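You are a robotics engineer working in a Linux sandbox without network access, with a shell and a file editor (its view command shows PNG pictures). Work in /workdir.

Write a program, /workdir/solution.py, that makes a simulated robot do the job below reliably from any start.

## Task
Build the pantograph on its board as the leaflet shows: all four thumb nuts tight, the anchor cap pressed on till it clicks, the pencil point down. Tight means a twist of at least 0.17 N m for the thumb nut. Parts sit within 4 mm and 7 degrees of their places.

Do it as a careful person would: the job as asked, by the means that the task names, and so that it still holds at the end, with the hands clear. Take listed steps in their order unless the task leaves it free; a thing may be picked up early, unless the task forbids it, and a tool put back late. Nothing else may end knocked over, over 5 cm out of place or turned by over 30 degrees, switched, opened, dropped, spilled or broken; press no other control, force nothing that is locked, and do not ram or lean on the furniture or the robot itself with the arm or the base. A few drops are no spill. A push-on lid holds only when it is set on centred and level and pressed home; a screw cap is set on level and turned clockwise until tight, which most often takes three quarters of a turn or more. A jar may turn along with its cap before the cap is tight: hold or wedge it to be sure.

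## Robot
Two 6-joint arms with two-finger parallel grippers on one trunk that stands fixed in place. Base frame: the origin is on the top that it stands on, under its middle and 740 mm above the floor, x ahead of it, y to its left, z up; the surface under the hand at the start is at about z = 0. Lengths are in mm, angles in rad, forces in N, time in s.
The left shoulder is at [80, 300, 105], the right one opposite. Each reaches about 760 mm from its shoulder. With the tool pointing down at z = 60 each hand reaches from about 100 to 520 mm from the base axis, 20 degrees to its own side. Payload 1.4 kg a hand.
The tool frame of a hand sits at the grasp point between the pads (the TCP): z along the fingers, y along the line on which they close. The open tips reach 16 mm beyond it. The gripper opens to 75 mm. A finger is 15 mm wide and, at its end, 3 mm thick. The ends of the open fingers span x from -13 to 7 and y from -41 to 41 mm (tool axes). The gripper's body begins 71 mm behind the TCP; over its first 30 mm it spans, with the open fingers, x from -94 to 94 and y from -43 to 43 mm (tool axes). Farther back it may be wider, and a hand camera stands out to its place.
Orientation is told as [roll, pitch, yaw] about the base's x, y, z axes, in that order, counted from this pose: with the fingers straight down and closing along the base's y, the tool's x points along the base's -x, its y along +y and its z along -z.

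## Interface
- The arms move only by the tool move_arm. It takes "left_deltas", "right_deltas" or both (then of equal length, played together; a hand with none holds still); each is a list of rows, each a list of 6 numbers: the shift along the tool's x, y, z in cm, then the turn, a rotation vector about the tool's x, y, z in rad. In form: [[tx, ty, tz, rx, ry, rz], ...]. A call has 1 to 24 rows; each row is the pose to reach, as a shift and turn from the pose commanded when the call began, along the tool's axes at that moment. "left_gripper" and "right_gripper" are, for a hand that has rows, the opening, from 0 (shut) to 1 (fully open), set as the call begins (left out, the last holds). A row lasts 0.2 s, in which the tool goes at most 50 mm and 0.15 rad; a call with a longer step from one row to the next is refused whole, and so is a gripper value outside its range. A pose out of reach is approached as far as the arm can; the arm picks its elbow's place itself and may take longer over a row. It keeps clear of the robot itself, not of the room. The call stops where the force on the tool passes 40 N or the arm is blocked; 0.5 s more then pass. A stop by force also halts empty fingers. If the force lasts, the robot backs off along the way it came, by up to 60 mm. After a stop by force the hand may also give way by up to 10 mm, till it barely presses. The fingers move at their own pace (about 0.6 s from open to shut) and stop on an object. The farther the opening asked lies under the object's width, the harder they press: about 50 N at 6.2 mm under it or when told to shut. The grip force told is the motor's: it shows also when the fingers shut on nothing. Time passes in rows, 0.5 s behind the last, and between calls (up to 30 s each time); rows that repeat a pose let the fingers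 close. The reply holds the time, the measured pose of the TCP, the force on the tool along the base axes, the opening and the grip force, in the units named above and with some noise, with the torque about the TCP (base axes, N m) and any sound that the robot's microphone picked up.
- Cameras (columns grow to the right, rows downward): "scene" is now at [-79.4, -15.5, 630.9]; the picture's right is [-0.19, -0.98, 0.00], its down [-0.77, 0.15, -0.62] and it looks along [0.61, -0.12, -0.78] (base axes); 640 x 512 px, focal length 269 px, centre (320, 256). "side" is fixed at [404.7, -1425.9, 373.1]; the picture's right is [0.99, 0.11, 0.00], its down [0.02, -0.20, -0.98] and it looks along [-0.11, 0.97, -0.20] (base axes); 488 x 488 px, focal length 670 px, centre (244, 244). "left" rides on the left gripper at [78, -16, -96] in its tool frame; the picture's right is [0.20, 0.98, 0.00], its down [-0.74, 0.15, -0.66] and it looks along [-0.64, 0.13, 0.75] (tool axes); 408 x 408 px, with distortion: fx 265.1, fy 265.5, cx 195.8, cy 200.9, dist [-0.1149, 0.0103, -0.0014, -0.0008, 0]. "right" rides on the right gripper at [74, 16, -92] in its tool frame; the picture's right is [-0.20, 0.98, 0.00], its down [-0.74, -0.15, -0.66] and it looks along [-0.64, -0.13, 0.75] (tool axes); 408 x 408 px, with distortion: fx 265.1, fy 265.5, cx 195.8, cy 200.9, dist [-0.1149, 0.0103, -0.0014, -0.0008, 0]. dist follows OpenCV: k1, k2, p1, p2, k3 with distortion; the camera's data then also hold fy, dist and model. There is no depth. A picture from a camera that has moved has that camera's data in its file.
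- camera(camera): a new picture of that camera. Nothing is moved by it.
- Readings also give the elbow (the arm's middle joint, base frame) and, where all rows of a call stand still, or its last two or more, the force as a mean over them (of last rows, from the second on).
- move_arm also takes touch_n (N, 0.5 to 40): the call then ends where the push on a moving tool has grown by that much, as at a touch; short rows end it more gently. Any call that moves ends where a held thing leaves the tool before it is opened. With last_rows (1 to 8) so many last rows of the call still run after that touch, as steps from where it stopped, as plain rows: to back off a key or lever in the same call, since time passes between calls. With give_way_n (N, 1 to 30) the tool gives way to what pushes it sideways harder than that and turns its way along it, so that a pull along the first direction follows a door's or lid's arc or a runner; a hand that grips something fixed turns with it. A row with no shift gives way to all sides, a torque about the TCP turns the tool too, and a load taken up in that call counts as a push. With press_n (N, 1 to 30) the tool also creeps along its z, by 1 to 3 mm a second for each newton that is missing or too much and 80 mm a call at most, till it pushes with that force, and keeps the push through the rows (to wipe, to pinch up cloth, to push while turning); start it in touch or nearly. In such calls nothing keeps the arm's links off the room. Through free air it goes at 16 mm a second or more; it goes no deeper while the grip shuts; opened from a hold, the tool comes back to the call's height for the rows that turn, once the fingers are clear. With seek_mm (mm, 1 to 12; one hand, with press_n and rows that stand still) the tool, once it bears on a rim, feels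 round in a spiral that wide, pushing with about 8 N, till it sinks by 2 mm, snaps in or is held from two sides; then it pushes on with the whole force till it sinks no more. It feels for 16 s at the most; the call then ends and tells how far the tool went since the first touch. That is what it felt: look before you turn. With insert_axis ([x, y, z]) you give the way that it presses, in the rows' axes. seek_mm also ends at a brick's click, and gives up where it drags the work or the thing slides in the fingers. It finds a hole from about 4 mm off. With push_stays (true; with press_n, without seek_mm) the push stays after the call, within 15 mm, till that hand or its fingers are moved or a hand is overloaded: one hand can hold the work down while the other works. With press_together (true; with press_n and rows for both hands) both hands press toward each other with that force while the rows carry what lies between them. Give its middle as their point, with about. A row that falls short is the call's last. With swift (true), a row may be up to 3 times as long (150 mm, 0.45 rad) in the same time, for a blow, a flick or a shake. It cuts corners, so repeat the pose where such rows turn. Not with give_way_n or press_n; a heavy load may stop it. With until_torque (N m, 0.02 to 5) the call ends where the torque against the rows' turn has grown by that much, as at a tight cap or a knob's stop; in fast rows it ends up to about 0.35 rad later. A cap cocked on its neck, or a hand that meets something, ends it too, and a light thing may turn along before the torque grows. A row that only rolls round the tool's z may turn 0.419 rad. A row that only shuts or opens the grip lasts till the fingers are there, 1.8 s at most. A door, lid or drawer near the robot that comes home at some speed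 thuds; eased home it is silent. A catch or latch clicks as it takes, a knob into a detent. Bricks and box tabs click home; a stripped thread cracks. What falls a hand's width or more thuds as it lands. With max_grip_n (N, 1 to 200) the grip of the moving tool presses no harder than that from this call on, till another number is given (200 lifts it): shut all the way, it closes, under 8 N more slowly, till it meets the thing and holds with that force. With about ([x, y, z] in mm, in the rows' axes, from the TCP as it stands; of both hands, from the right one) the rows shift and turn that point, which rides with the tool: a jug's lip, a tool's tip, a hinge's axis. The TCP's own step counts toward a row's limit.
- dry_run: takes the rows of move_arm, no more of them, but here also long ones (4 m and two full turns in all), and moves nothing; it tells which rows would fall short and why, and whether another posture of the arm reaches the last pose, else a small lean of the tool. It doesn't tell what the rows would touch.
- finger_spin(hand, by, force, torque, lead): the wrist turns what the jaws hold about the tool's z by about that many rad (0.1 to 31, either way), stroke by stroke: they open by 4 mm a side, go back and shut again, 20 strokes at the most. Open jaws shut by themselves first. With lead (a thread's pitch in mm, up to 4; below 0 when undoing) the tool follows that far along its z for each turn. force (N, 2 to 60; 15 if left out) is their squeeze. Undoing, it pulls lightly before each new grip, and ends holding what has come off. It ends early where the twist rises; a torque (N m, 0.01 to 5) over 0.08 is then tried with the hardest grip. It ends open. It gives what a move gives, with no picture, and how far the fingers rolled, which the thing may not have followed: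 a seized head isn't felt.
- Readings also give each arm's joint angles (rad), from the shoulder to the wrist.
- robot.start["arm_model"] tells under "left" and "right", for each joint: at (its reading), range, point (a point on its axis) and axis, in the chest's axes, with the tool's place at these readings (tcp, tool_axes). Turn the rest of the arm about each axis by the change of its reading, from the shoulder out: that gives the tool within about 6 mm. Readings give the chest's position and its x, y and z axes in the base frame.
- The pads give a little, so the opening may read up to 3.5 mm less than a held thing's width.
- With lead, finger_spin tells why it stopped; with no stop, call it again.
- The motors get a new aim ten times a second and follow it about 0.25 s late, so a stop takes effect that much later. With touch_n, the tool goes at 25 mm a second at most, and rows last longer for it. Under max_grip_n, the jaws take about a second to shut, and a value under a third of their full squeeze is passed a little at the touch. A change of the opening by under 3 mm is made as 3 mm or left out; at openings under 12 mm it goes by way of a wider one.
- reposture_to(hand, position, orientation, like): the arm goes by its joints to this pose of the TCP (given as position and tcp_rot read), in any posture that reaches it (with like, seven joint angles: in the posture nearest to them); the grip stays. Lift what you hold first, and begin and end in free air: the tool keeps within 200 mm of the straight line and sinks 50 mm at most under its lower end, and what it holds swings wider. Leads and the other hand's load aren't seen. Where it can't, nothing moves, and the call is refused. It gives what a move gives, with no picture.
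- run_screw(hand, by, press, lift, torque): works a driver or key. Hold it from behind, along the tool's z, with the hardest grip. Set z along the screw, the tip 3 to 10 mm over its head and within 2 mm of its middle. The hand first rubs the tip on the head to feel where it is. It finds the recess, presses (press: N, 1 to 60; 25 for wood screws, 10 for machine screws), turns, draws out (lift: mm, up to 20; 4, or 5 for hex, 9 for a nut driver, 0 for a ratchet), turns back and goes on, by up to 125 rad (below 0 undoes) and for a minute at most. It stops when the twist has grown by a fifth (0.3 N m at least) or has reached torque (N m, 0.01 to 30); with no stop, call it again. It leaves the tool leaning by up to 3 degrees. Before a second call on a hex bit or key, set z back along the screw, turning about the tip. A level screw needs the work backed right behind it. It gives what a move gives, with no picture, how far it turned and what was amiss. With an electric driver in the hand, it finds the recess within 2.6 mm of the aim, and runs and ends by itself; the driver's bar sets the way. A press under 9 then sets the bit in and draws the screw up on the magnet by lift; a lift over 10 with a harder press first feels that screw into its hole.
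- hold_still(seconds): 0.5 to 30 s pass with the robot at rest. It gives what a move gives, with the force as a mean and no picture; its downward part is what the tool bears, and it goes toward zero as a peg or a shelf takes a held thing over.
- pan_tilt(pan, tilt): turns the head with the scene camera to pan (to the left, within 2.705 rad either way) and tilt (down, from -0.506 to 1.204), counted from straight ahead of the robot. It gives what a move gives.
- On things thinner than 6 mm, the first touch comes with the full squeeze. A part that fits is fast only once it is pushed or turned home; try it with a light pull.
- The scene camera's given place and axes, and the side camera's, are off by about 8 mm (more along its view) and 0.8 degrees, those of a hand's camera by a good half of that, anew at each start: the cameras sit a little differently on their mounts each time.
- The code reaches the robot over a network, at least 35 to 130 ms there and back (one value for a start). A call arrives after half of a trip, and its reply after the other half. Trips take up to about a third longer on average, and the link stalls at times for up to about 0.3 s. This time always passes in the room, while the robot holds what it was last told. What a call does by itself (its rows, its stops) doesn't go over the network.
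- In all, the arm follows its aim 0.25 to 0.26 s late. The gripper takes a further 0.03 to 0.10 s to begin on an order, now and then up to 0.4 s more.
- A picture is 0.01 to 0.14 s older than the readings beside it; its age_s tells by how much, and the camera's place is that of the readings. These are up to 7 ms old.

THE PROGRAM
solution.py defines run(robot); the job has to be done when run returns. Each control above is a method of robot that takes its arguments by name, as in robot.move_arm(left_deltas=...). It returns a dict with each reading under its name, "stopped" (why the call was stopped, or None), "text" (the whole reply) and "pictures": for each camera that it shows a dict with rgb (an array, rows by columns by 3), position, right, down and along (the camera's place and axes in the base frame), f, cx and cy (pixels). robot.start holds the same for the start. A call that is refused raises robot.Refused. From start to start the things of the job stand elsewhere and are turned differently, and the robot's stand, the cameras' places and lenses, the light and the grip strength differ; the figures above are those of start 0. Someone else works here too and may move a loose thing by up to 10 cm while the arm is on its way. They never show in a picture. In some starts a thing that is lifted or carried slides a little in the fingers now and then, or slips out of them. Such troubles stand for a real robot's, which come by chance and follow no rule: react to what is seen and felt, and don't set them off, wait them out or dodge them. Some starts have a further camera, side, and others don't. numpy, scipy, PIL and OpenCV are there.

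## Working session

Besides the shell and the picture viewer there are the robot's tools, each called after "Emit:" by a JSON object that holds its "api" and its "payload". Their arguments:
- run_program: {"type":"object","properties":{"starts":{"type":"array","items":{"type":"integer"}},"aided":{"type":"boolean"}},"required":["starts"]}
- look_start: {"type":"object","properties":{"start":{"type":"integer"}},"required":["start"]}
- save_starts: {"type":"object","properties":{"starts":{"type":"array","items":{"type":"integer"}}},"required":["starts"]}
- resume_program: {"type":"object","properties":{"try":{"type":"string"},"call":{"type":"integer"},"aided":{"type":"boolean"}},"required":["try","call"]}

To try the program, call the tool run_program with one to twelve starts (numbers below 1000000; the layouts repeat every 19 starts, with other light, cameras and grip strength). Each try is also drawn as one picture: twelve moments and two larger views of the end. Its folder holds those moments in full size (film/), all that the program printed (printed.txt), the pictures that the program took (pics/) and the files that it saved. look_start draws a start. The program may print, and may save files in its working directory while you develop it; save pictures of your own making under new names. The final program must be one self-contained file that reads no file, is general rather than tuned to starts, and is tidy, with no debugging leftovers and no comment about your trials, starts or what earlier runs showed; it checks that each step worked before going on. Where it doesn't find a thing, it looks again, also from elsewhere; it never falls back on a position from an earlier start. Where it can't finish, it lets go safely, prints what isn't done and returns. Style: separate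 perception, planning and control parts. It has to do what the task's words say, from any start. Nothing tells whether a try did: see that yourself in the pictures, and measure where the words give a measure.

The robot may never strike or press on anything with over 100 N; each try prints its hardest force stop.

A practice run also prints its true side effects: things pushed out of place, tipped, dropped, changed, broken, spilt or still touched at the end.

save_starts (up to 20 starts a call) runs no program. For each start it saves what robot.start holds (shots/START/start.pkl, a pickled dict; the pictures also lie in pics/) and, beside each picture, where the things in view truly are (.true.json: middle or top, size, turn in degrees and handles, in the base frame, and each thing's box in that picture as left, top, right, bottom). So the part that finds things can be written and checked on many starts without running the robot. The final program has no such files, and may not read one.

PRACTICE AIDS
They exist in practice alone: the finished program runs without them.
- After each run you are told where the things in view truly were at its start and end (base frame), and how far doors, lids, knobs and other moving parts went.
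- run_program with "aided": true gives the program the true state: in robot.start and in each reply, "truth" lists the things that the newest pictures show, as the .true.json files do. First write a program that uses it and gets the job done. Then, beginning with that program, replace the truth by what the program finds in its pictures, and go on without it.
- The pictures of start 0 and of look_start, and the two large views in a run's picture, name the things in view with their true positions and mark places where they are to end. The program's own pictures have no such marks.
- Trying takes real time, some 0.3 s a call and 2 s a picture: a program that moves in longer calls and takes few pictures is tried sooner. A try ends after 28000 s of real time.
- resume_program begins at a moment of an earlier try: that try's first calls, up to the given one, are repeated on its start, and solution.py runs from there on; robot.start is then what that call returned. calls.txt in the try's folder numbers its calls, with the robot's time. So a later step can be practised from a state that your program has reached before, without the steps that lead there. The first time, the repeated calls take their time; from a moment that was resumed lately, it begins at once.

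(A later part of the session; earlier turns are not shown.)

View /workdir/tmp/s.png

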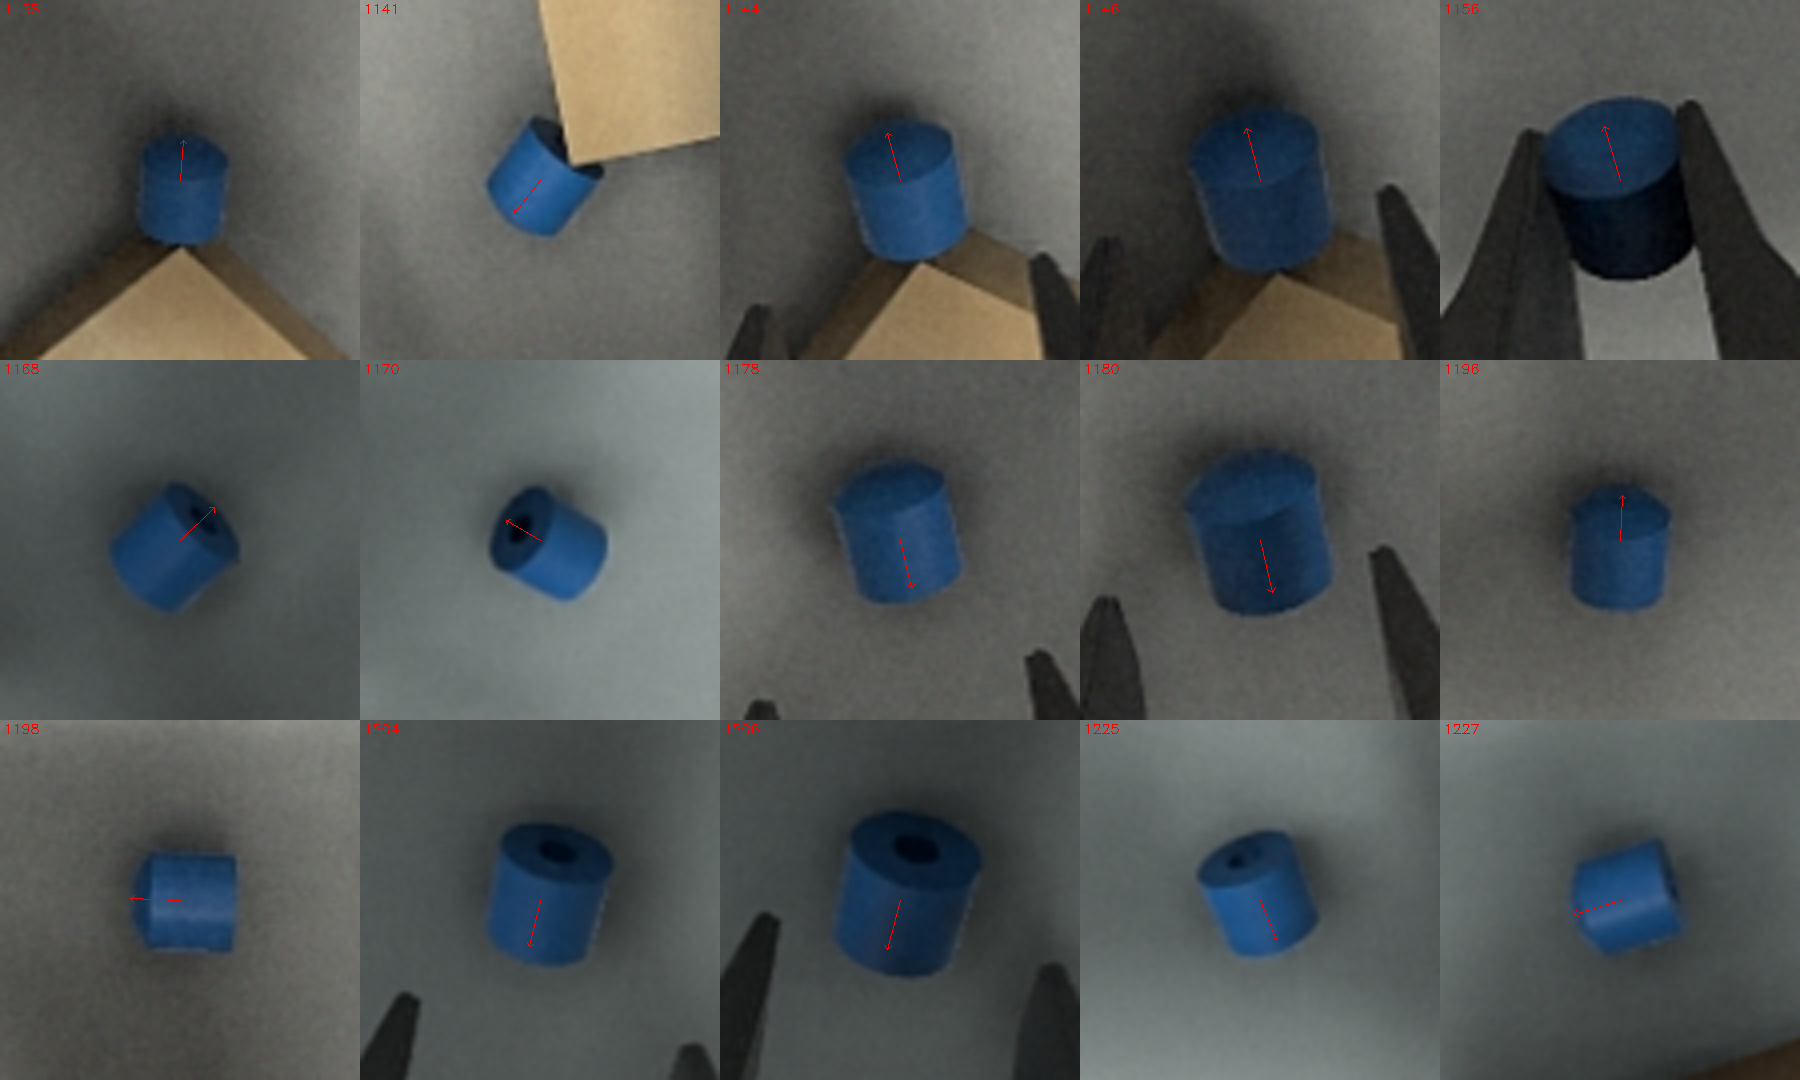

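```bash
cd /workdir && cat src/a_geometry.py src/b_shapes.py
```

```text
"""Builds the pantograph of the leaflet with two soft-jointed arms and their hand cameras.

Lengths are in mm and angles in rad. A pose is a 4x4 matrix; a twist is a shift and a rotation vector.
"""
import contextlib
import functools
import itertools

import cv2
import numpy as np
from scipy.optimize import lsq_linear
from scipy.spatial import ConvexHull
from scipy.spatial.transform import Rotation


class Setback(Exception):
    """A step went otherwise than planned."""


class OutOfReach(Setback):
    """An arm was told a pose that it may not take."""


# ======================================================================================================
# Geometry
# ======================================================================================================

X, Y, Z = np.eye(3)
MRAD = 1e-3
DEG = np.pi / 180


def shift(x=0.0, y=0.0, z=0.0):
    pose = np.eye(4)
    pose[:3, 3] = x, y, z
    return pose


def turn(vector):
    pose = np.eye(4)
    pose[:3, :3] = cv2.Rodrigues(np.array(vector, float))[0]
    return pose


def pose_of(twist):
    return shift(*twist[:3]) @ turn(twist[3:])


def twist_of(pose):
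    return np.r_[pose[:3, 3], Rotation.from_matrix(pose[:3, :3]).as_rotvec()]


def inverse(pose):
    back = np.eye(4)
    back[:3, :3] = pose[:3, :3].T
    back[:3, 3] = -pose[:3, 3] @ pose[:3, :3]
    return back


def carry(pose, points):
    return np.asarray(points, float) @ pose[:3, :3].T + pose[:3, 3]


def place_of(pose):
    return pose[:3, 3].copy()


def yaw_of(pose):
    return np.arctan2(pose[1, 0], pose[0, 0])


def adjoint(pose):
    """Takes a twist from the pose's own axes to those that the pose is given in."""
    rotation = pose[:3, :3]
    return np.block([[rotation, np.cross(pose[:3, 3], rotation.T).T], [np.zeros((3, 3)), rotation]])


def unit(vectors):
    return vectors / (np.linalg.norm(vectors, axis=-1, keepdims=True) + 1e-12)


def wrap(angle, period=2 * np.pi):
    return (angle + period / 2) % period - period / 2


def tilt_of(pose):
    return np.arccos(np.clip(pose[2, 2], -1, 1))


def about(point, pose):
    """The same movement as the pose, made about this point."""
    return shift(*point) @ pose @ shift(*-np.asarray(point))


def apart(a, b):
    """The distance between two points as seen from above."""
    return np.linalg.norm((np.asarray(a)[..., :2] - np.asarray(b)[..., :2]), axis=-1)


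def spread(*sigmas):
    return np.diag(np.square(np.array(sigmas, float)))


# ======================================================================================================
# Kinematics. Joints: base, shoulder, elbow, wrist pitch, wrist side, roll; at zero the upper arm is
# upright and the tool points down.
# ======================================================================================================

HANDS = ('left', 'right')
SIDE = {'left': 1, 'right': -1}
DOWN = np.diag([-1.0, 1.0, -1.0, 1.0])
JOINT_AXES = (Z, Y, Y, Y, X, Z)
LINKS = ((20, 0, 0), (0, 0, 264.05), (245, 0, 59.95), (0, 0, -73.95), (0, 0, 0), (-44, 0, -166.3))
JOINT_LOW = np.array([-2.5, -1.5, -1.536, -3.1, -1.53, -2.059])
JOINT_HIGH = np.array([2.5, 2.05, 1.483, -0.035, 1.53, 2.059])
STRAIGHT_ELBOW = -0.9


def arm_base(hand):
    return np.array([60.0, 300.0 * SIDE[hand], 105.0])


def links(hand, joints):
    """The pose of each link at its joint, and last that of the flange."""
    pose = shift(*arm_base(hand))
    for angle, axis, link in zip(joints, JOINT_AXES, LINKS):
        pose = pose @ turn(axis * angle)
        yield pose
        pose = pose @ shift(*link)
    yield pose


def forward(hand, joints):
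    """The tool's pose, and each joint's axis as a twist in the base frame (6x6)."""
    poses, screws = list(links(hand, joints)), []
    for pose, axis in zip(poses, JOINT_AXES):
        (x, y, z), (a, b, c) = pose[:3, 3], pose[:3, :3] @ axis
        screws.append((y * c - z * b, z * a - x * c, x * b - y * a, a, b, c))
    return poses[-1] @ DOWN, np.array(screws).T


def joints_for(hand, tools):
    """The joint angles for poses of the tool; beyond reach, those of the arm stretched toward it."""
    flange = tools @ DOWN
    x, y, z = np.moveaxis(flange[..., :3, 3] - flange[..., :3, :3] @ LINKS[5] - arm_base(hand), -1, 0)
    base = np.arctan2(y, x)
    cos, sin = np.cos(base)[..., None], np.sin(base)[..., None]
    ahead, across = cos * flange[..., 0, :] + sin * flange[..., 1, :], cos * flange[..., 1, :] - sin * flange[..., 0, :]
    pitch = np.arctan2(ahead[..., 2], flange[..., 2, 2])
    out, up = np.hypot(x, y) - LINKS[0][0] - LINKS[3][2] * np.sin(pitch), z - LINKS[3][2] * np.cos(pitch)
    upper, fore, span = LINKS[1][2], np.linalg.norm(LINKS[2]), np.hypot(out, up)
    shoulder = np.arctan2(out, up) - np.arccos(np.clip((upper ** 2 + span ** 2 - fore ** 2) / (2 * upper * span), -1, 1))
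    forearm = (np.arctan2(out - upper * np.sin(shoulder), up - upper * np.cos(shoulder))
               - np.arctan2(LINKS[2][0], LINKS[2][2]))
    return np.stack([base, shoulder, forearm - shoulder, pitch - forearm,
                     -np.arcsin(np.clip(across[..., 2], -1, 1)), np.arctan2(across[..., 0], across[..., 1])], -1)


def joint_margin(joints):
    """How far the joints are from their stops, and the elbow from being nearly straight."""
    return np.minimum(np.minimum(joints - JOINT_LOW, JOINT_HIGH - joints).min(-1), (joints[..., 2] - STRAIGHT_ELBOW) / 2)


def read_pose(reply, hand):
    pose = shift(*reply[hand + '_position'])
    pose[:3, :3] = Rotation.from_euler('xyz', reply[hand + '_tcp_rot']).as_matrix()
    return pose @ DOWN


# ======================================================================================================
# What the things look like: convex solids with a colour each
# ======================================================================================================

# Lightness, redness and yellowness, as logarithms against the grey of the table. Brass may glare and show white.
TONES = {
    'table': (0, 0, 0), 'walnut': (0, 0.27, 0.22), 'walnut pocket': (-0.6, 0.27, 0.22), 'ring': (0, 0.72, 0.15),
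    'pine': (0.3, 0.12, 0.22), 'pine pocket': (-0.1, 0.14, 0.25), 'beech': (0.25, 0.24, 0.24),
    'hole': (-0.8, 0.25, 0.3), 'brass': (-0.1, 0.22, 0.85), 'bore': (-0.8, 0.4, 0.85), 'black': (-0.9, 0, 0),
    'red': (-0.4, 0.85, 0.05), 'blue': (-0.3, -0.65, -0.4), 'steel': (0, 0, 0), 'paper': (0.8, 0, 0),
    'gripper': (-0.7, 0, 0),
}
MATERIALS = list(TONES)
TONE_TABLE = np.array([TONES[name] for name in MATERIALS], float)
GLARE_TABLE = np.array([(0.7, 0, 0.22) if name == 'brass' else TONES[name] for name in MATERIALS], float)
TONE_OF_RGB = np.array([[1 / 3, 1 / 3, 1 / 3], [1, -1, 0], [0, 1, -1]])
TONE_TRUST = np.array([0.3, 1.0, 1.0])

BOARD_TOP, POCKET_FLOOR = 20.0, 11.0
PINE_TOP = 18.0
HEAD_HEIGHT, PIVOT_HEIGHT = 18.0, 42.0
SEAT = POCKET_FLOOR + HEAD_HEIGHT
BAR_PITCH, BAR_WIDTH, BAR_THICKNESS, SOCKET_TOP = 95.0, 22.0, 8.0, 22.0
NUT_RADIUS, NUT_HEIGHT, NUT_COLLAR = 12.5, 14.0, 5.0
CAP_RADIUS, CAP_HEIGHT = 9.0, 18.0
PENCIL_RADIUS, PENCIL_LENGTH = 5.5, 80.0
ANCHOR_TOP = 46.0
RAIL_TOP = 26.0

# The joints of the linkage on the board: x runs along its long side to the right, y away from the robot.
HALF = BAR_PITCH / np.sqrt(2)
SITES = {'left': (-HALF, 5), 'top': (0, 5 + HALF), 'right': (HALF, 5), 'tracer': (0, 5 - HALF),
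         'anchor': (-2 * HALF, 5 - HALF), 'pencil': (2 * HALF, 5 - HALF)}
JOINT_SITES = ('left', 'top', 'right', 'tracer')
TRAY_POCKETS = [(x, 5) for x in (-84, -28, 28, 84)]
TRAY_PEGS = [(x, -70) for x in (-84, -28, 28, 84)] + [(-28, 76)]
TUBE_SITE, TUBE_FLOOR, TUBE_TOP = (28, 76), 4.0, 40.0


class Solid:
    """A convex solid, with points along its edges. weight tells how well its outline can be measured."""

    def __init__(self, vertices, material, step=2.0, weight=1.0, flat=False):
        self.vertices = np.array(vertices, float)
        self.material, self.weight, self.flat = MATERIALS.index(material), weight, flat
        hull = ConvexHull(self.vertices)
        self.planes = hull.equations[np.unique(hull.equations.round(3) + 0.0, axis=0, return_index=True)[1]]
        self.middle = (self.vertices.min(0) + self.vertices.max(0)) / 2
        self.radius = np.linalg.norm(self.vertices - self.middle, axis=1).max()
        rows = []
        for face, neighbours in enumerate(hull.neighbors):
            for corner, other in enumerate(neighbours):
                first, second = hull.equations[[face, other], :3]
                if other > face and first @ second < 1 - 1e-7:
                    a, b = self.vertices[np.delete(hull.simplices[face], corner)]
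                    length = np.linalg.norm(b - a)
                    count = max(1, round(length / step)) if length > 0.3 else 0
                    rows += [(a + (b - a) * (k + 0.5) / count, (b - a) / length, first, second) for k in range(count)]
        self.edges = np.array(rows)
        self.triangles = self.vertices[hull.simplices]


def skin_of(solids, step):
    """Points all over the solids, about a step apart."""
    points = []
    for a, b, c in np.vstack([solid.triangles for solid in solids]):
        count = int(max(np.linalg.norm([b - a, c - a, c - b], axis=1)) / step * 1.5) + 1
        points += [a + (b - a) * i / count + (c - a) * j / count for i in range(count + 1) for j in range(count + 1 - i)]
    points = np.array(points)[np.unique(np.round(np.array(points) / step), axis=0, return_index=True)[1]]
    return np.vstack([points] + [solid.vertices for solid in solids])


def ring(radius, z, sides=24, at=(0, 0), phase=0.0):
    angles = phase + np.arange(sides) * 2 * np.pi / sides
    return np.c_[at[0] + radius * np.cos(angles), at[1] + radius * np.sin(angles), np.full(sides, z)]


def lathe(profile, material, sides=24, at=(0, 0), phase=0.0, **options):
    return Solid(np.vstack([ring(radius, z, sides, at, phase) for radius, z in profile]), material, **options)


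def spot(radius, z, material, sides=16, at=(0, 0), phase=0.0, layer=1, **options):
    """A mark on a flat face."""
    return lathe([(radius, z - 0.03 * layer), (radius, z + 0.03 * layer)], material, sides, at, phase, flat=True,
                 **options)


def box(xs, ys, zs, material, **options):
    return Solid(list(itertools.product(xs, ys, zs)), material, **options)


def hex_pocket(at, top, material):
    return spot(10.6, top, material, 6, at, 30 * DEG, layer=3, weight=0)


def board_solids():
    tracer, anchor = SITES['tracer'], SITES['anchor']
    return [box((-165.2, 165.2), (-105.2, 105.2), (0, BOARD_TOP), 'walnut', step=7),
            box((94.0, 160.6), (-99.5, -28.95), (BOARD_TOP - 0.1, BOARD_TOP + 0.1), 'paper', step=7, flat=True),
            spot(17.1, BOARD_TOP, 'ring', 32, tracer, step=4), spot(13.45, BOARD_TOP, 'walnut', 32, tracer, layer=2, step=4),
            lathe([(12.8, BOARD_TOP), (12.8, 22), (9, 25)], 'brass', 24, anchor, weight=0),
            lathe([(9, 25), (9, SEAT)], 'brass', 24, anchor, weight=0),
            lathe([(2.9, SEAT), (2.9, ANCHOR_TOP - 1.5), (2, ANCHOR_TOP)], 'brass', 12, anchor, weight=0),
            *[hex_pocket(SITES[site], BOARD_TOP, 'walnut pocket') for site in JOINT_SITES]]


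def tray_solids():
    """The board that the small parts come on."""
    return [box((-120, 120), (-110, 110), (0, PINE_TOP), 'pine', step=7),
            lathe([(9.5, PINE_TOP), (9.5, TUBE_TOP)], 'pine', 12, TUBE_SITE, weight=0),
            *[lathe([(2.5, PINE_TOP), (2.5, 24)], 'pine', 6, site, weight=0) for site in TRAY_PEGS],
            *[hex_pocket(site, PINE_TOP, 'pine pocket') for site in TRAY_POCKETS]]


def rack_solids():
    """The board that the bars come on."""
    return [box((-120, 120), (-110, 110), (0, PINE_TOP), 'pine', step=7),
            *[box((x - 4, x + 4), (-100, 100), (PINE_TOP, RAIL_TOP), 'pine', step=7, weight=0) for x in (-35, 35)]]


def leaflet_solids():
    """It leans back on its lower edge."""
    return [Solid([(x, y + thickness, z) for x in (-210, 210) for y, z in ((0, 0), (143, 265)) for thickness in (0, 3)],
                  'paper', step=12)]


def stand_solids():
    """The head's mast and the arms' feet, and their plates with the room that the robot keeps round them."""
    feet = [arm_base(hand)[:2] for hand in HANDS]
    return [lathe([(70, 0), (70, 60)], 'gripper', 12, (-30, 0), step=50, weight=0),
            lathe([(40, 0), (40, 400)], 'gripper', 12, (-50, 0), step=50, weight=0),
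            *[lathe([(56, 0), (56, 110)], 'gripper', 12, foot, step=50, weight=0) for foot in feet],
            *[box((x - 57, x + 57), (y - 165, y + 165), (0, 27), 'gripper', step=50, weight=0) for x, y in feet]]


def pivot_solids(material):
    return [lathe([(9.15, 0.1), (9.15, HEAD_HEIGHT - 0.4)], material, 6, phase=30 * DEG),
            lathe([(2.9, HEAD_HEIGHT - 1), (2.9, PIVOT_HEIGHT - 12)], 'steel', 12, weight=0),
            lathe([(2.9, PIVOT_HEIGHT - 12), (2.9, PIVOT_HEIGHT - 1), (2.2, PIVOT_HEIGHT)], 'steel', 12, weight=0.4)]


def nut_solids():
    """A disc on a narrow collar."""
    return [lathe([(12.1, NUT_COLLAR), (12.1, NUT_HEIGHT)], 'brass', 32),
            lathe([(6, 0), (6, NUT_COLLAR)], 'brass', 16),
            spot(3.0, NUT_HEIGHT, 'bore', 12), spot(3.0, 0, 'bore', 12)]


def cap_solids():
    return [lathe([(8.7, 0), (8.7, 15), (6.2, 16.8), (2, CAP_HEIGHT)], 'blue'), spot(3.0, 0, 'hole', 12, weight=0.5)]


def pencil_solids():
    return [lathe([(5.2, 12), (5.2, PENCIL_LENGTH - 1), (4.2, PENCIL_LENGTH)], 'black', step=3),
            lathe([(0.5, 0), (5.2, 12)], 'beech', 12, weight=0),
            lathe([(5.3, 61), (5.3, 64)], 'brass', 24, weight=0.5)]


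def bar_solids(holes, socket=None):
    ends = [min(holes), max(holes) if socket is None else socket]
    solids = [Solid(np.vstack([ring(BAR_WIDTH / 2, z, 20, (x, 0), 9 * DEG) for x in ends for z in (0, BAR_THICKNESS)]),
                    'beech', step=4)]
    solids += [spot(3.7, z, 'hole', at=(x, 0)) for x in holes for z in (0, BAR_THICKNESS)]
    if socket is not None:
        solids += [lathe([(10.5, BAR_THICKNESS), (10.5, SOCKET_TOP)], 'brass', at=(socket, 0), step=3),
                   spot(6.0, SOCKET_TOP, 'hole', at=(socket, 0), weight=0)]
    return solids


# Four sections of a finger from its tip up, in tool axes with the jaws shut.
FINGER = np.array([[(6.5, 0, 13.85), (6.5, 2.6, 13.85), (-5.8, 0, 13.85), (-5.8, 1.5, 13.85)],
                   [(6.8, 0.66, -13.4), (6.8, 7.3, -13.4), (-33.4, 0.7, -19.05), (-33.4, 6, -19.05)],
                   [(6.9, 2.5, -45.4), (6.9, 20.6, -45.4), (-74.3, 1.55, -42.6), (-74.3, 23.2, -42.6)],
                   [(8, 2.5, -64), (8, 30, -64), (-76, 1.55, -64), (-76, 33, -64)]])


def finger_solids(side):
    sections = FINGER * [1, side, 1]
    return [Solid(np.vstack(sections[k:k + 2]), 'gripper', step=step, weight=weight)
            for k, step, weight in ((0, 1.5, 1), (1, 3, 1), (2, 8, 0))]


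def palm_solids():
    return [box((-94, 8), (-55, 55), (-100, -64), 'gripper', step=10, weight=0)]


def housing_solids():
    """The gripper's body with its camera, and the wrist, for keeping clear."""
    return [box((-94, 96), (-45, 45), (-125, -70), 'gripper', step=50, weight=0),
            box((-85, 8), (-50, 50), (-85, -62), 'gripper', step=50, weight=0),
            box((-86, -2), (-42, 42), (-250, -125), 'gripper', step=50, weight=0)]


class Kind:
    """What parts of one sort have in common. The first solid is the one that it is known by. turns is how many equal
    ways it can stand (0: round), rests are the tilts in degrees that it stays lying at, and zone tells where it is
    gripped: for a bar the places along it, else from what height to what height."""

    def __init__(self, solids, turns, width, rests, zone):
        self.solids, self.turns, self.width, self.rests, self.zone = solids, turns, width, rests, zone
        self.is_bar, self.is_pivot = width == BAR_WIDTH, turns == 6
        self.middle = solids[0].middle
        self.colours = (['beech', 'brass'] if self.is_bar else
                        sorted({MATERIALS[solid.material] for solid in solids if solid.weight == 1 and not solid.flat}))
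        self.skin = skin_of([solid for solid in solids if not solid.flat], 5)
        self.equals = np.array([turn(Z * 2 * np.pi * k / (turns or 24)) for k in range(turns or 24)])

    def lying(self, attitude):
        """The pose with this attitude in which the part touches the plane z = 0 with its middle over the origin."""
        x, y, _ = attitude[:3, :3] @ self.middle
        return shift(-x, -y, -(self.skin @ attitude[2, :3]).min()) @ attitude


KINDS = {
    'black pivot': Kind(pivot_solids('black'), 6, 6, (0, 90), (HEAD_HEIGHT + 2, None)),
    'tracer pivot': Kind(pivot_solids('red'), 6, 6, (0, 90), (HEAD_HEIGHT + 2, None)),
    'plain long bar': Kind(bar_solids((-95, 0, 95)), 2, BAR_WIDTH, (0,), (0, -18, 18, -55, 55, -72, 72)),
    'socket bar': Kind(bar_solids((-95, 0), 95), 1, BAR_WIDTH, (0,), (18, 0, 55, -18, -55, -70)),
    'short bar': Kind(bar_solids((-47.5, 47.5)), 2, BAR_WIDTH, (0,), (0, -15, 15)),
    'thumb nut': Kind(nut_solids(), 0, 2 * NUT_RADIUS, (0, 90, 180), (3.0, NUT_HEIGHT - 1.8)),
    'anchor cap': Kind(cap_solids(), 0, 2 * CAP_RADIUS, (0, 90), (3.5, CAP_HEIGHT - 2)),
    'pencil': Kind(pencil_solids(), 0, 2 * PENCIL_RADIUS, (90,), (60.0, None)),
}
```

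```bash
cd /workdir && cat src/c_world.py src/d_tracking.py
```

```text
# ======================================================================================================
# The estimate: where everything is, and how each arm errs, in one Kalman filter
# ======================================================================================================

class Body:
    """A rigid thing. Its pose is counted from its parent: another body, an arm's model or None for the base frame."""

    def __init__(self, name, solids, parent=None, pose=None, slot=None):
        self.name, self.solids, self.parent, self.pose, self.slot = name, solids, parent, pose, slot

    @property
    def known(self):
        return self.pose is not None

    @property
    def kind(self):
        return KINDS[self.name]

    def rides_on(self, other):
        return self.parent is other or (isinstance(self.parent, Body) and self.parent.rides_on(other))


class ArmModel:
    """The true joint angles are the read ones plus an offset, a sag under the arm's weight, a play and a slack
    that is new with every move. The arm's foot is a little off, too."""
    SAG_JOINTS = (1, 2, 3, 4)
    MASSES = {1: 1.2, 2: 1.0, 3: 0.45, 5: 0.8}
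    PLAY = np.array([3.5, 1.6, 1.0, 1.2, 2.1, 1.5]) * MRAD
    MEAN = np.r_[np.array([0, 5, 0, 0, 0, 0, 0.8, 0.6, 11, 8]) * MRAD, -PLAY, np.zeros(6), 0, 0, -1.8, 0, -13 * MRAD, 0]
    SIGMA = np.r_[np.array([22, 14, 20, 30, 22, 35, 1, 3, 6, 4] + [0.6] * 6 + [0.9] * 6) * MRAD, 1.2, 1.8, 1.5, 4 * MRAD, 4 * MRAD, 0]
    SLACK, JOINT_TERMS, FOOT = slice(16, 22), slice(0, 22), slice(22, 28)

    def __init__(self, hand, slot, joints):
        self.hand, self.slot, self.joints = hand, slot, joints
        self.errors, self.play = self.MEAN.copy(), np.zeros(6)
        self.last = None, None

    def gravity(self, joints):
        """The torque of the arm's own weight on each joint, in N m."""
        screws, poses, torque = forward(self.hand, joints)[1], list(links(self.hand, joints)), np.zeros(6)
        for index, mass in self.MASSES.items():
            x, y, _ = carry(poses[index], np.array(LINKS[index]) * 0.5)
            torque[:index + 1] += mass * 9.81e-3 * np.array([0, 0, -1, -y, x, 0]) @ screws[:, :index + 1]
        return torque

    def terms(self, joints, play):
        return np.c_[np.eye(6), np.diag(self.gravity(joints))[:, self.SAG_JOINTS], np.diag(play), np.eye(6)]

    def true_joints(self, joints):
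        return joints + self.terms(joints, self.play) @ self.errors[self.JOINT_TERMS]

    def foot(self):
        base = shift(*arm_base(self.hand))
        return base @ pose_of(self.errors[self.FOOT]) @ inverse(base)

    def tool(self, joints=None):
        """Where the tool truly is when the motors read these angles, or their present ones."""
        joints = self.joints if joints is None else joints
        key = joints.tobytes(), self.play.tobytes(), self.errors.tobytes()
        if key != self.last[0]:
            self.last = key, self.foot() @ forward(self.hand, self.true_joints(joints))[0]
        return self.last[1]

    def sensitivity(self):
        screws = adjoint(self.foot()) @ forward(self.hand, self.true_joints(self.joints))[1]
        return np.c_[screws @ self.terms(self.joints, self.play), adjoint(shift(*arm_base(self.hand)))]

    def joints_to_read(self, tool):
        """What the motors read when the tool truly stands at this pose."""
        true = joints = joints_for(self.hand, inverse(self.foot()) @ tool)
        for _ in range(2):
            joints = joints + true - self.true_joints(joints)
        return joints

    def joints_roughly(self, tools):
        """The same for many poses at once, with the errors of a usual posture."""
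        usual = np.array([0, 0.5, 0.2, -0.7, 0, 0])
        return joints_for(self.hand, inverse(self.foot()) @ tools) + usual - self.true_joints(usual)


class World:
    def __init__(self):
        self.covariance = np.zeros((0, 0))
        self.bodies, self.arms = [], {}

    def reserve(self, covariance):
        start, size = len(self.covariance), len(covariance)
        self.covariance = np.pad(self.covariance, (0, size))
        self.covariance[start:, start:] = covariance
        return slice(start, start + size)

    def add_arm(self, hand, joints):
        self.arms[hand] = ArmModel(hand, self.reserve(np.diag(ArmModel.SIGMA ** 2)), joints)
        return self.arms[hand]

    def add(self, name, solids, parent=None, pose=None, covariance=np.zeros((6, 6))):
        self.bodies.append(Body(name, solids, parent, pose, self.reserve(covariance)))
        return self.bodies[-1]

    def pose(self, body):
        if body is None:
            return np.eye(4)
        return body.tool() if isinstance(body, ArmModel) else self.pose(body.parent) @ body.pose

    def sensitivity(self, body):
        """How the filter's state moves the body, as a twist in the base frame."""
        if body is None:
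            return np.zeros((6, len(self.covariance)))
        if isinstance(body, ArmModel):
            matrix = self.sensitivity(None)
            matrix[:, body.slot] = body.sensitivity()
            return matrix
        matrix = self.sensitivity(body.parent)
        matrix[:, body.slot] += adjoint(self.pose(body))
        return matrix

    def between(self, reference, body):
        """The body's pose from the reference, and how the state moves it along the body's own axes."""
        pose = self.pose(body)
        return (inverse(self.pose(reference)) @ pose,
                adjoint(inverse(pose)) @ (self.sensitivity(body) - self.sensitivity(reference)))

    def put(self, body, parent, pose, covariance):
        """Starts a body's estimate afresh."""
        body.parent, body.pose = parent, pose
        self.covariance[body.slot, :] = self.covariance[:, body.slot] = 0
        self.covariance[body.slot, body.slot] = covariance

    def hand_over(self, body, parent):
        """From now on the body moves with this parent."""
        body.pose, matrix = self.between(parent, body)
        body.parent = parent
        self.covariance[body.slot, :] = matrix @ self.covariance
        self.covariance[:, body.slot] = self.covariance @ matrix.T

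    def restate(self, body, change):
        """Takes other axes for a body that looks the same in them."""
        matrix = adjoint(inverse(change))
        body.pose = body.pose @ change
        self.covariance[body.slot, :] = matrix @ self.covariance[body.slot, :]
        self.covariance[:, body.slot] = self.covariance[:, body.slot] @ matrix.T

    def doubt(self, body, covariance):
        self.covariance[body.slot, body.slot] += covariance

    def arm_moved(self, hand, joints):
        arm = self.arms[hand]
        step = joints - arm.joints
        arm.joints, arm.play = joints, np.clip(arm.play + step / arm.PLAY, -1, 1)
        keep = np.exp(-np.abs(step).sum() - np.minimum(0.04 + np.abs(step) / 0.01, 0.25))
        index = np.arange(arm.slot.start, arm.slot.stop)[arm.SLACK]
        arm.errors[arm.SLACK] *= keep
        self.covariance[index, :] *= keep[:, None]
        self.covariance[:, index] *= keep
        self.covariance[index, index] += (1 - keep ** 2) * arm.SIGMA[arm.SLACK] ** 2

    def fuse(self, reference, body, seen, information, floor):
        """Takes in a measured pose of the body from the reference; information may lack some directions."""
        step = np.zeros(len(self.covariance))
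        for _ in range(3):
            expected, matrix = self.between(reference, body)
            cross = self.covariance @ matrix.T
            gain = cross @ np.linalg.solve(np.eye(6) + information @ (matrix @ cross + floor), information)
            change = gain @ (twist_of(inverse(expected) @ seen) + matrix @ step) - step
            self.nudge(change)
            step += change
            if np.abs(matrix @ change)[3:].max() < 0.01:
                break
        self.covariance -= gain @ cross.T
        self.covariance = (self.covariance + self.covariance.T) / 2

    def nudge(self, change):
        for arm in self.arms.values():
            arm.errors += change[arm.slot]
        for body in self.bodies:
            if body.known and change[body.slot].any():
                body.pose = body.pose @ pose_of(change[body.slot])


# ======================================================================================================
# Perception: fitting a body's outline to a picture
# ======================================================================================================

def widened(mask, margin):
    return cv2.dilate(mask.astype(np.uint8), cv2.getStructuringElement(cv2.MORPH_ELLIPSE, (2 * margin + 1,) * 2)) > 0


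class View:
    """A picture, with the body of the camera that took it."""

    def __init__(self, world, camera, picture):
        self.world, self.camera = world, camera
        self.info = {key: value for key, value in picture.items() if key != 'rgb'}  # DEV
        self.image = cv2.GaussianBlur(picture['rgb'].astype(np.float32), (0, 0), 0.5) + 10
        self.tones = np.log(self.image) @ TONE_OF_RGB.T.astype(np.float32)
        self.size = np.array(self.image.shape[1::-1])
        self.focal = np.array([picture['f'], picture.get('fy', picture['f'])])
        self.centre = np.array([picture['cx'], picture['cy']])
        self.distortion = np.array(picture.get('dist', np.zeros(5)), float)
        self.clipped = self.image > 258
        self.glare = widened((self.image[..., :2] > (238, 230)).all(-1) & (self.tones[..., 1] < 0.065), 2)
        self.slopes = {}
        self.mask_fingers()

    def mask_fingers(self):
        self.hidden = self.cover([body for body in self.world.bodies if body.name in ('finger', 'palm')
                                  and body.parent is self.camera.parent], 3)

    def project(self, points):
        x, y = np.moveaxis(points[..., :2] / np.maximum(points[..., 2:], 1.0), -1, 0)
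        k1, k2, p1, p2, _ = self.distortion
        square = np.minimum(x * x + y * y, 3.0)
        scale = 1 + k1 * square + k2 * square ** 2
        return np.stack([x * scale + 2 * p1 * x * y + p2 * (square + 2 * x * x),
                         y * scale + 2 * p2 * x * y + p1 * (square + 2 * y * y)], -1) * self.focal + self.centre

    def rays(self, pixels):
        flat = cv2.undistortPoints(((pixels - self.centre) / self.focal).reshape(-1, 1, 2), np.eye(3), self.distortion)
        return unit(np.c_[flat[:, 0], np.ones(len(flat))])

    def pose_of(self, body):
        return inverse(self.world.pose(self.camera)) @ self.world.pose(body)

    def placed(self, but=None):
        """The bodies that are known, each with its pose from the camera."""
        return [(body, self.pose_of(body)) for body in self.world.bodies if body.known and body.solids and body is not but]

    def inside(self, pixels, margin=2):
        return ((pixels >= margin) & (pixels <= self.size - 1 - margin)).all(-1)

    def index(self, pixels):
        """The rows and columns of pixels."""
        return tuple(np.moveaxis(pixels.round().astype(int).clip(0, self.size - 1), -1, 0)[::-1])

    def shows(self, pixels):
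        return self.inside(pixels) & ~self.hidden[self.index(pixels)]

    def silhouette(self, placed, margin):
        """The pixels that these (solid, pose) pairs take up."""
        mask = np.zeros(self.image.shape[:2], np.uint8)
        for solid, pose in placed:
            points = carry(pose, np.vstack([solid.vertices, solid.edges[:, 0]]))
            if (points[:, 2] > 10).sum() > 2:
                pixels = self.project(points[points[:, 2] > 10]).clip(-3000, 3000)
                cv2.fillConvexPoly(mask, cv2.convexHull((pixels * 8).round().astype(np.int32)), 1, shift=3)
        return widened(mask, margin)

    def cover(self, bodies, margin, materials=range(len(MATERIALS))):
        return self.silhouette([(solid, pose) for body in bodies for pose in [self.pose_of(body)] for solid in body.solids
                                if solid.material in materials], margin)

    def cast(self, rays, placed):
        """For each ray the distance, the solid and the material that it meets first among (body, pose) pairs."""
        camera = self.world.pose(self.camera)
        depth = camera[2, 3] / np.maximum(-rays @ camera[2, :3], 1e-4)
        hit, material = np.zeros(len(rays), np.int64), np.zeros(len(rays), int)
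        for body, pose in placed:
            eye, local = place_of(inverse(pose)), rays @ pose[:3, :3]
            for solid in body.solids:
                offset = solid.middle - eye
                near = np.flatnonzero(offset @ offset - np.maximum(local @ offset, 0) ** 2 < solid.radius ** 2)
                if len(near):
                    rate = local[near] @ solid.planes[:, :3].T
                    reach = -(solid.planes[:, :3] @ eye + solid.planes[:, 3]) / np.where(rate == 0, 1e-12, rate)
                    enter, leave = np.where(rate < 0, reach, 0).max(1), np.where(rate >= 0, reach, np.inf).min(1)
                    first = (enter < leave) & (enter < depth[near])
                    near = near[first]
                    depth[near], hit[near], material[near] = enter[first], id(solid), solid.material
        return depth, hit, material

    def slope(self, scale):
        """The step in tone across each pixel, along the columns and the rows, at this scale."""
        if scale not in self.slopes:
            soft = cv2.GaussianBlur(self.tones, (0, 0), scale)
            gain = 2.5 * np.hypot(scale, 1.0) / 8
            self.slopes[scale] = np.concatenate([cv2.Sobel(soft, -1, 1, 0), cv2.Sobel(soft, -1, 0, 1)], -1) * gain
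        return self.slopes[scale]


class Outline:
    """The points of a body's silhouette that a view should show, each with the change of tone across it as it is
    without and with glare. With whole, what rides on the body counts as a part of it. A round part's outline
    tells nothing of its spin."""

    def __init__(self, view, body, pose, whole=False):
        self.view, self.own = view, body.name == 'finger'
        freedoms = np.r_[np.ones(5), body.name not in KINDS or body.kind.turns > 0]
        self.telling = np.outer(freedoms, freedoms)
        eye = place_of(inverse(pose))
        members = [(body, np.eye(4))] + [(other, other.pose) for other in view.world.bodies if whole and other.parent is body]
        solids, frames = zip(*[(solid, frame) for member, frame in members for solid in member.solids if solid.weight])
        edges = np.vstack([solid.edges @ frame[:3, :3].T + np.outer([1, 0, 0, 0], place_of(frame))
                           for solid, frame in zip(solids, frames)])
        owner = np.repeat(np.arange(len(solids)), [len(solid.edges) for solid in solids])
        facing = np.einsum('nfk,nk->nf', edges[:, 2:], eye - edges[:, 0]) > 0
        spots = carry(pose, edges[:, 0])
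        keep = (facing[:, 0] != facing[:, 1]) & (spots[:, 2] > 25) & view.inside(view.project(spots), -25)
        edges, owner = edges[keep], owner[keep]
        self.points, self.tangents, self.outward = edges[:, 0], edges[:, 1], edges[:, 2] + edges[:, 3]
        self.weights, self.contrast = np.zeros(0), np.zeros((2, 0, 3))
        if not len(edges):
            return
        pixels, normals = self.trace(pose)
        placed = [(other, pose @ inverse(view.pose_of(body)) @ view.pose_of(other) if other is body or other.rides_on(body)
                   else view.pose_of(other)) for other in view.world.bodies if other.known and other.solids]
        probes = pixels + np.array([-0.6, 0.6, 3.0, -2.2])[:, None, None] * normals
        depth, hit, material = (part.reshape(4, -1) for part in view.cast(view.rays(probes), placed))
        distance = np.linalg.norm(self.points - eye, axis=1)
        flat = np.array([solid.flat for solid in solids])[owner]
        step = np.array([table[material[0]] - table[material[1]] for table in (TONE_TABLE, GLARE_TABLE)])
        if self.own:
            step[:] = TONES['gripper']
        strength = (step ** 2) @ TONE_TRUST
        contrast = (step * TONE_TRUST) / np.maximum(strength, 0.02)[..., None]
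        stray = np.maximum(*[np.abs(((TONE_TABLE[material[far]] - TONE_TABLE[material[near]]) * contrast[0]).sum(1))
                             for near, far in ((1, 2), (0, 3))])
        keep = ((hit[0] == np.array([id(solid) for solid in solids])[owner]) & (material[0] != material[1])
                & (depth[1] > distance * 0.985) & (stray < 0.45) & (strength[0] > 0.02))
        resting = ~flat & (depth[1] < distance + 1.5)
        weights = np.array([solid.weight for solid in solids])[owner] * np.where(resting | (stray > 0), 0.3, 1.0)
        self.points, self.tangents, self.outward = self.points[keep], self.tangents[keep], self.outward[keep]
        self.weights, self.contrast = weights[keep], contrast[:, keep]
        self.dev = [solids[k] for k in owner[keep]], resting[keep]  # DEV

    def trace(self, pose):
        """Where the points fall in the picture, and the outward normals there."""
        project = self.view.project
        pixels = project(carry(pose, self.points))
        normals = unit(project(carry(pose, self.points + 0.1 * self.tangents)) - pixels)[:, ::-1] * [1, -1]
        out = project(carry(pose, self.points + 0.1 * self.outward)) - pixels
        return pixels, normals * np.where((normals * out).sum(1) < 0, -1, 1)[:, None]

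    def motion(self, pose):
        """How a twist of the body moves the points in the picture (n x 2 x 6)."""
        project = self.view.project
        pixels = project(carry(pose, self.points))
        along = np.stack([project(carry(pose, self.points + 0.1 * axis)) - pixels for axis in (X, Y, Z)], -1) / 0.1
        return np.concatenate([along, np.cross(self.points[:, None], along)], -1)

    def visible(self, pixels):
        return self.view.inside(pixels) if self.own else self.view.shows(pixels)

    def search(self, pose, covariance, random):
        """The pose within the covariance at which the outline meets the picture's edges best, by sampling."""
        subset = random.permutation(len(self.points))[:90]
        values, vectors = np.linalg.eigh(covariance)
        root = vectors * np.sqrt(np.maximum(values, 0))
        pixels, normals = (part[subset] for part in self.trace(pose))
        motion = self.motion(pose)[subset] @ root
        wanted = -(normals[:, :, None] * self.contrast[:, subset, None]).reshape(2, -1, 6).astype(np.float32)
        reach = np.sqrt(np.mean(np.sum(motion ** 2, (1, 2))))
        if reach < 1.5:
            return pose
        rates, axes = np.linalg.eigh(np.einsum('nij,nik->jk', motion, motion) / len(subset))
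        draws = np.vstack([np.zeros(6), random.normal(size=(int(np.clip(reach * 120, 300, 3000)), 6))])
        for scale in [scale for scale in (4, 2) if reach > 2.5 * scale] + [1, 1]:
            moved = pixels + np.einsum('nij,kj->kni', motion, draws)
            index = self.view.index(moved)
            responses = np.einsum('kni,vni->vkn', self.view.slope(scale)[index], wanted).clip(-0.3, 0.8)
            response = np.where(self.view.glare[index], responses.max(0), responses[0])
            score = np.where(self.visible(moved), response, 0.15) @ self.weights[subset] / self.weights[subset].sum()
            best = draws[np.argsort(0.008 * (draws ** 2).sum(1) - score)[:15]]
            jitter = axes * np.minimum(0.5, 0.8 * scale / np.sqrt(np.maximum(rates, 1e-9)))
            draws = np.vstack([best, np.repeat(best, 50, 0) + random.normal(size=(750, 6)) @ jitter.T])
        return pose @ pose_of(root @ best[0])

    def measure(self, pose, reach):
        """For each point whether it can be seen, whether an edge lies within reach, and how far outward. An edge that
        is not found where the picture is overexposed does not count."""
        pixels, normals = self.trace(pose)
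        steps = np.arange(-reach - 2, reach + 2.01, 0.5)
        lines = pixels[:, None] + steps[:, None] * normals[:, None]
        beside = pixels[:, None] + np.array([-2, 0, 2])[:, None] * normals[:, None]
        seen, washed_out = self.visible(beside).all(1), self.view.clipped[self.view.index(beside)].any(-1).sum(1) > 1
        profile = np.mean([cv2.remap(self.view.image, (lines + side * normals[:, None, ::-1] * [1, -1]).astype(np.float32),
                                     None, cv2.INTER_LINEAR, borderMode=cv2.BORDER_REPLICATE) for side in (-0.8, 0, 0.8)], 0)
        inner, outer, steps, index = profile[:, :-6], profile[:, 6:], steps[3:-3], np.arange(len(profile))
        responses = np.einsum('nsk,vnk->vns', np.log(inner / outer), self.contrast @ TONE_OF_RGB)
        responses[1] *= self.view.glare[self.view.index(lines[:, 3:-3])]
        glaring = (responses[0].max(1).clip(0) < responses[1].max(1).clip(0, 0.45)).astype(int)
        response, channels = responses[glaring, index], self.contrast[glaring, index] @ TONE_OF_RGB
        peak = np.argmax(np.minimum(response, 1.5) * (1 - 0.35 * (steps / reach) ** 2) + 0.05 * response, 1)
        level = (inner + outer)[index, peak]
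        linear = np.einsum('nsk,nk->ns', (profile[:, 1:-5] - profile[:, 5:-1]) / level[:, None], channels)
        close = np.abs(np.arange(len(steps)) - peak[:, None]) <= 2
        top = np.argmax(np.where(close, linear, -np.inf), 1).clip(1, len(steps) - 2)
        before, at, after = (linear[index, top + k] for k in (-1, 0, 1))
        offset = steps[top] + 0.25 * np.clip((before - after) / np.minimum(before - 2 * at + after, -1e-6), -2, 2)
        found = seen & (response[index, peak] > 0.22) & (at >= np.maximum(before, after))
        return found | (seen & ~washed_out), found, offset, normals

    def fit(self, pose, prior, covariance, reaches):
        """Draws the outline onto the edges; gives the Fit."""
        stiffness = np.zeros((7, 7))
        stiffness[:6, :6] = np.linalg.inv(covariance + spread(*[1e-2] * 3, *[1e-4] * 3))
        stiffness[6, 6] = 1 / 0.25 ** 2
        for reach in reaches:
            seen, found, offset, normals = self.measure(pose, reach)
            rows = np.c_[np.einsum('ni,nij->nj', normals, self.motion(pose)), np.ones(len(offset))]
            weights = self.weights * found / max(1.0, (self.weights * found).sum() / 40)
            pull, step = np.r_[twist_of(inverse(pose) @ prior), 0], np.zeros(7)
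            for scale in (reach / 2, reach / 3, reach / 4, reach / 4):
                trust = weights / (1 + ((offset - rows @ step) / scale) ** 2) / (0.15 * reach + 0.1) ** 2
                normal, slope = rows.T @ (rows * trust[:, None]), rows.T @ (trust * offset)
                step = np.linalg.solve(normal + stiffness, slope + stiffness @ pull)
            pose = pose @ pose_of(step[:6])
        good = found & (np.abs(offset - rows @ step) < 0.9)
        share = normal[:6, 6] / (normal[6, 6] + stiffness[6, 6])
        information = (normal[:6, :6] - np.outer(share, normal[6, :6])) * self.telling
        rest = slope[:6] - share * slope[6] - information @ step[:6]
        free = np.linalg.solve(information + spread(*[0.5] * 3, *[20] * 3), rest * np.diag(self.telling))
        return Fit(pose, pose @ pose_of(free), information, self.weights @ good, self.weights @ seen)


class Fit:
    """pose heeds the prior, seen only the picture. support and expected are weighted counts of outline points."""

    def __init__(self, pose, seen=None, information=None, support=0.0, expected=0.0):
        self.pose, self.seen, self.information, self.support, self.expected = pose, seen, information, support, expected
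        self.quality = support / (expected + 1)
        self.good = support > 8 and self.quality > 0.55


RANDOM = np.random.default_rng(0)


def track(view, body, pose, covariance, whole=False):
    """Fits the body to the picture from a pose in the camera's frame and that pose's covariance."""
    outline = Outline(view, body, pose, whole)
    if len(outline.points) < 6:
        return Fit(pose)
    covariance = covariance * outline.telling
    fit = outline.fit(outline.search(pose, covariance, RANDOM), pose, covariance, (4, 3))
    outline = Outline(view, body, fit.pose, whole)
    return outline.fit(fit.pose, pose, covariance, (3, 2, 2)) if len(outline.points) >= 6 else Fit(pose)
```

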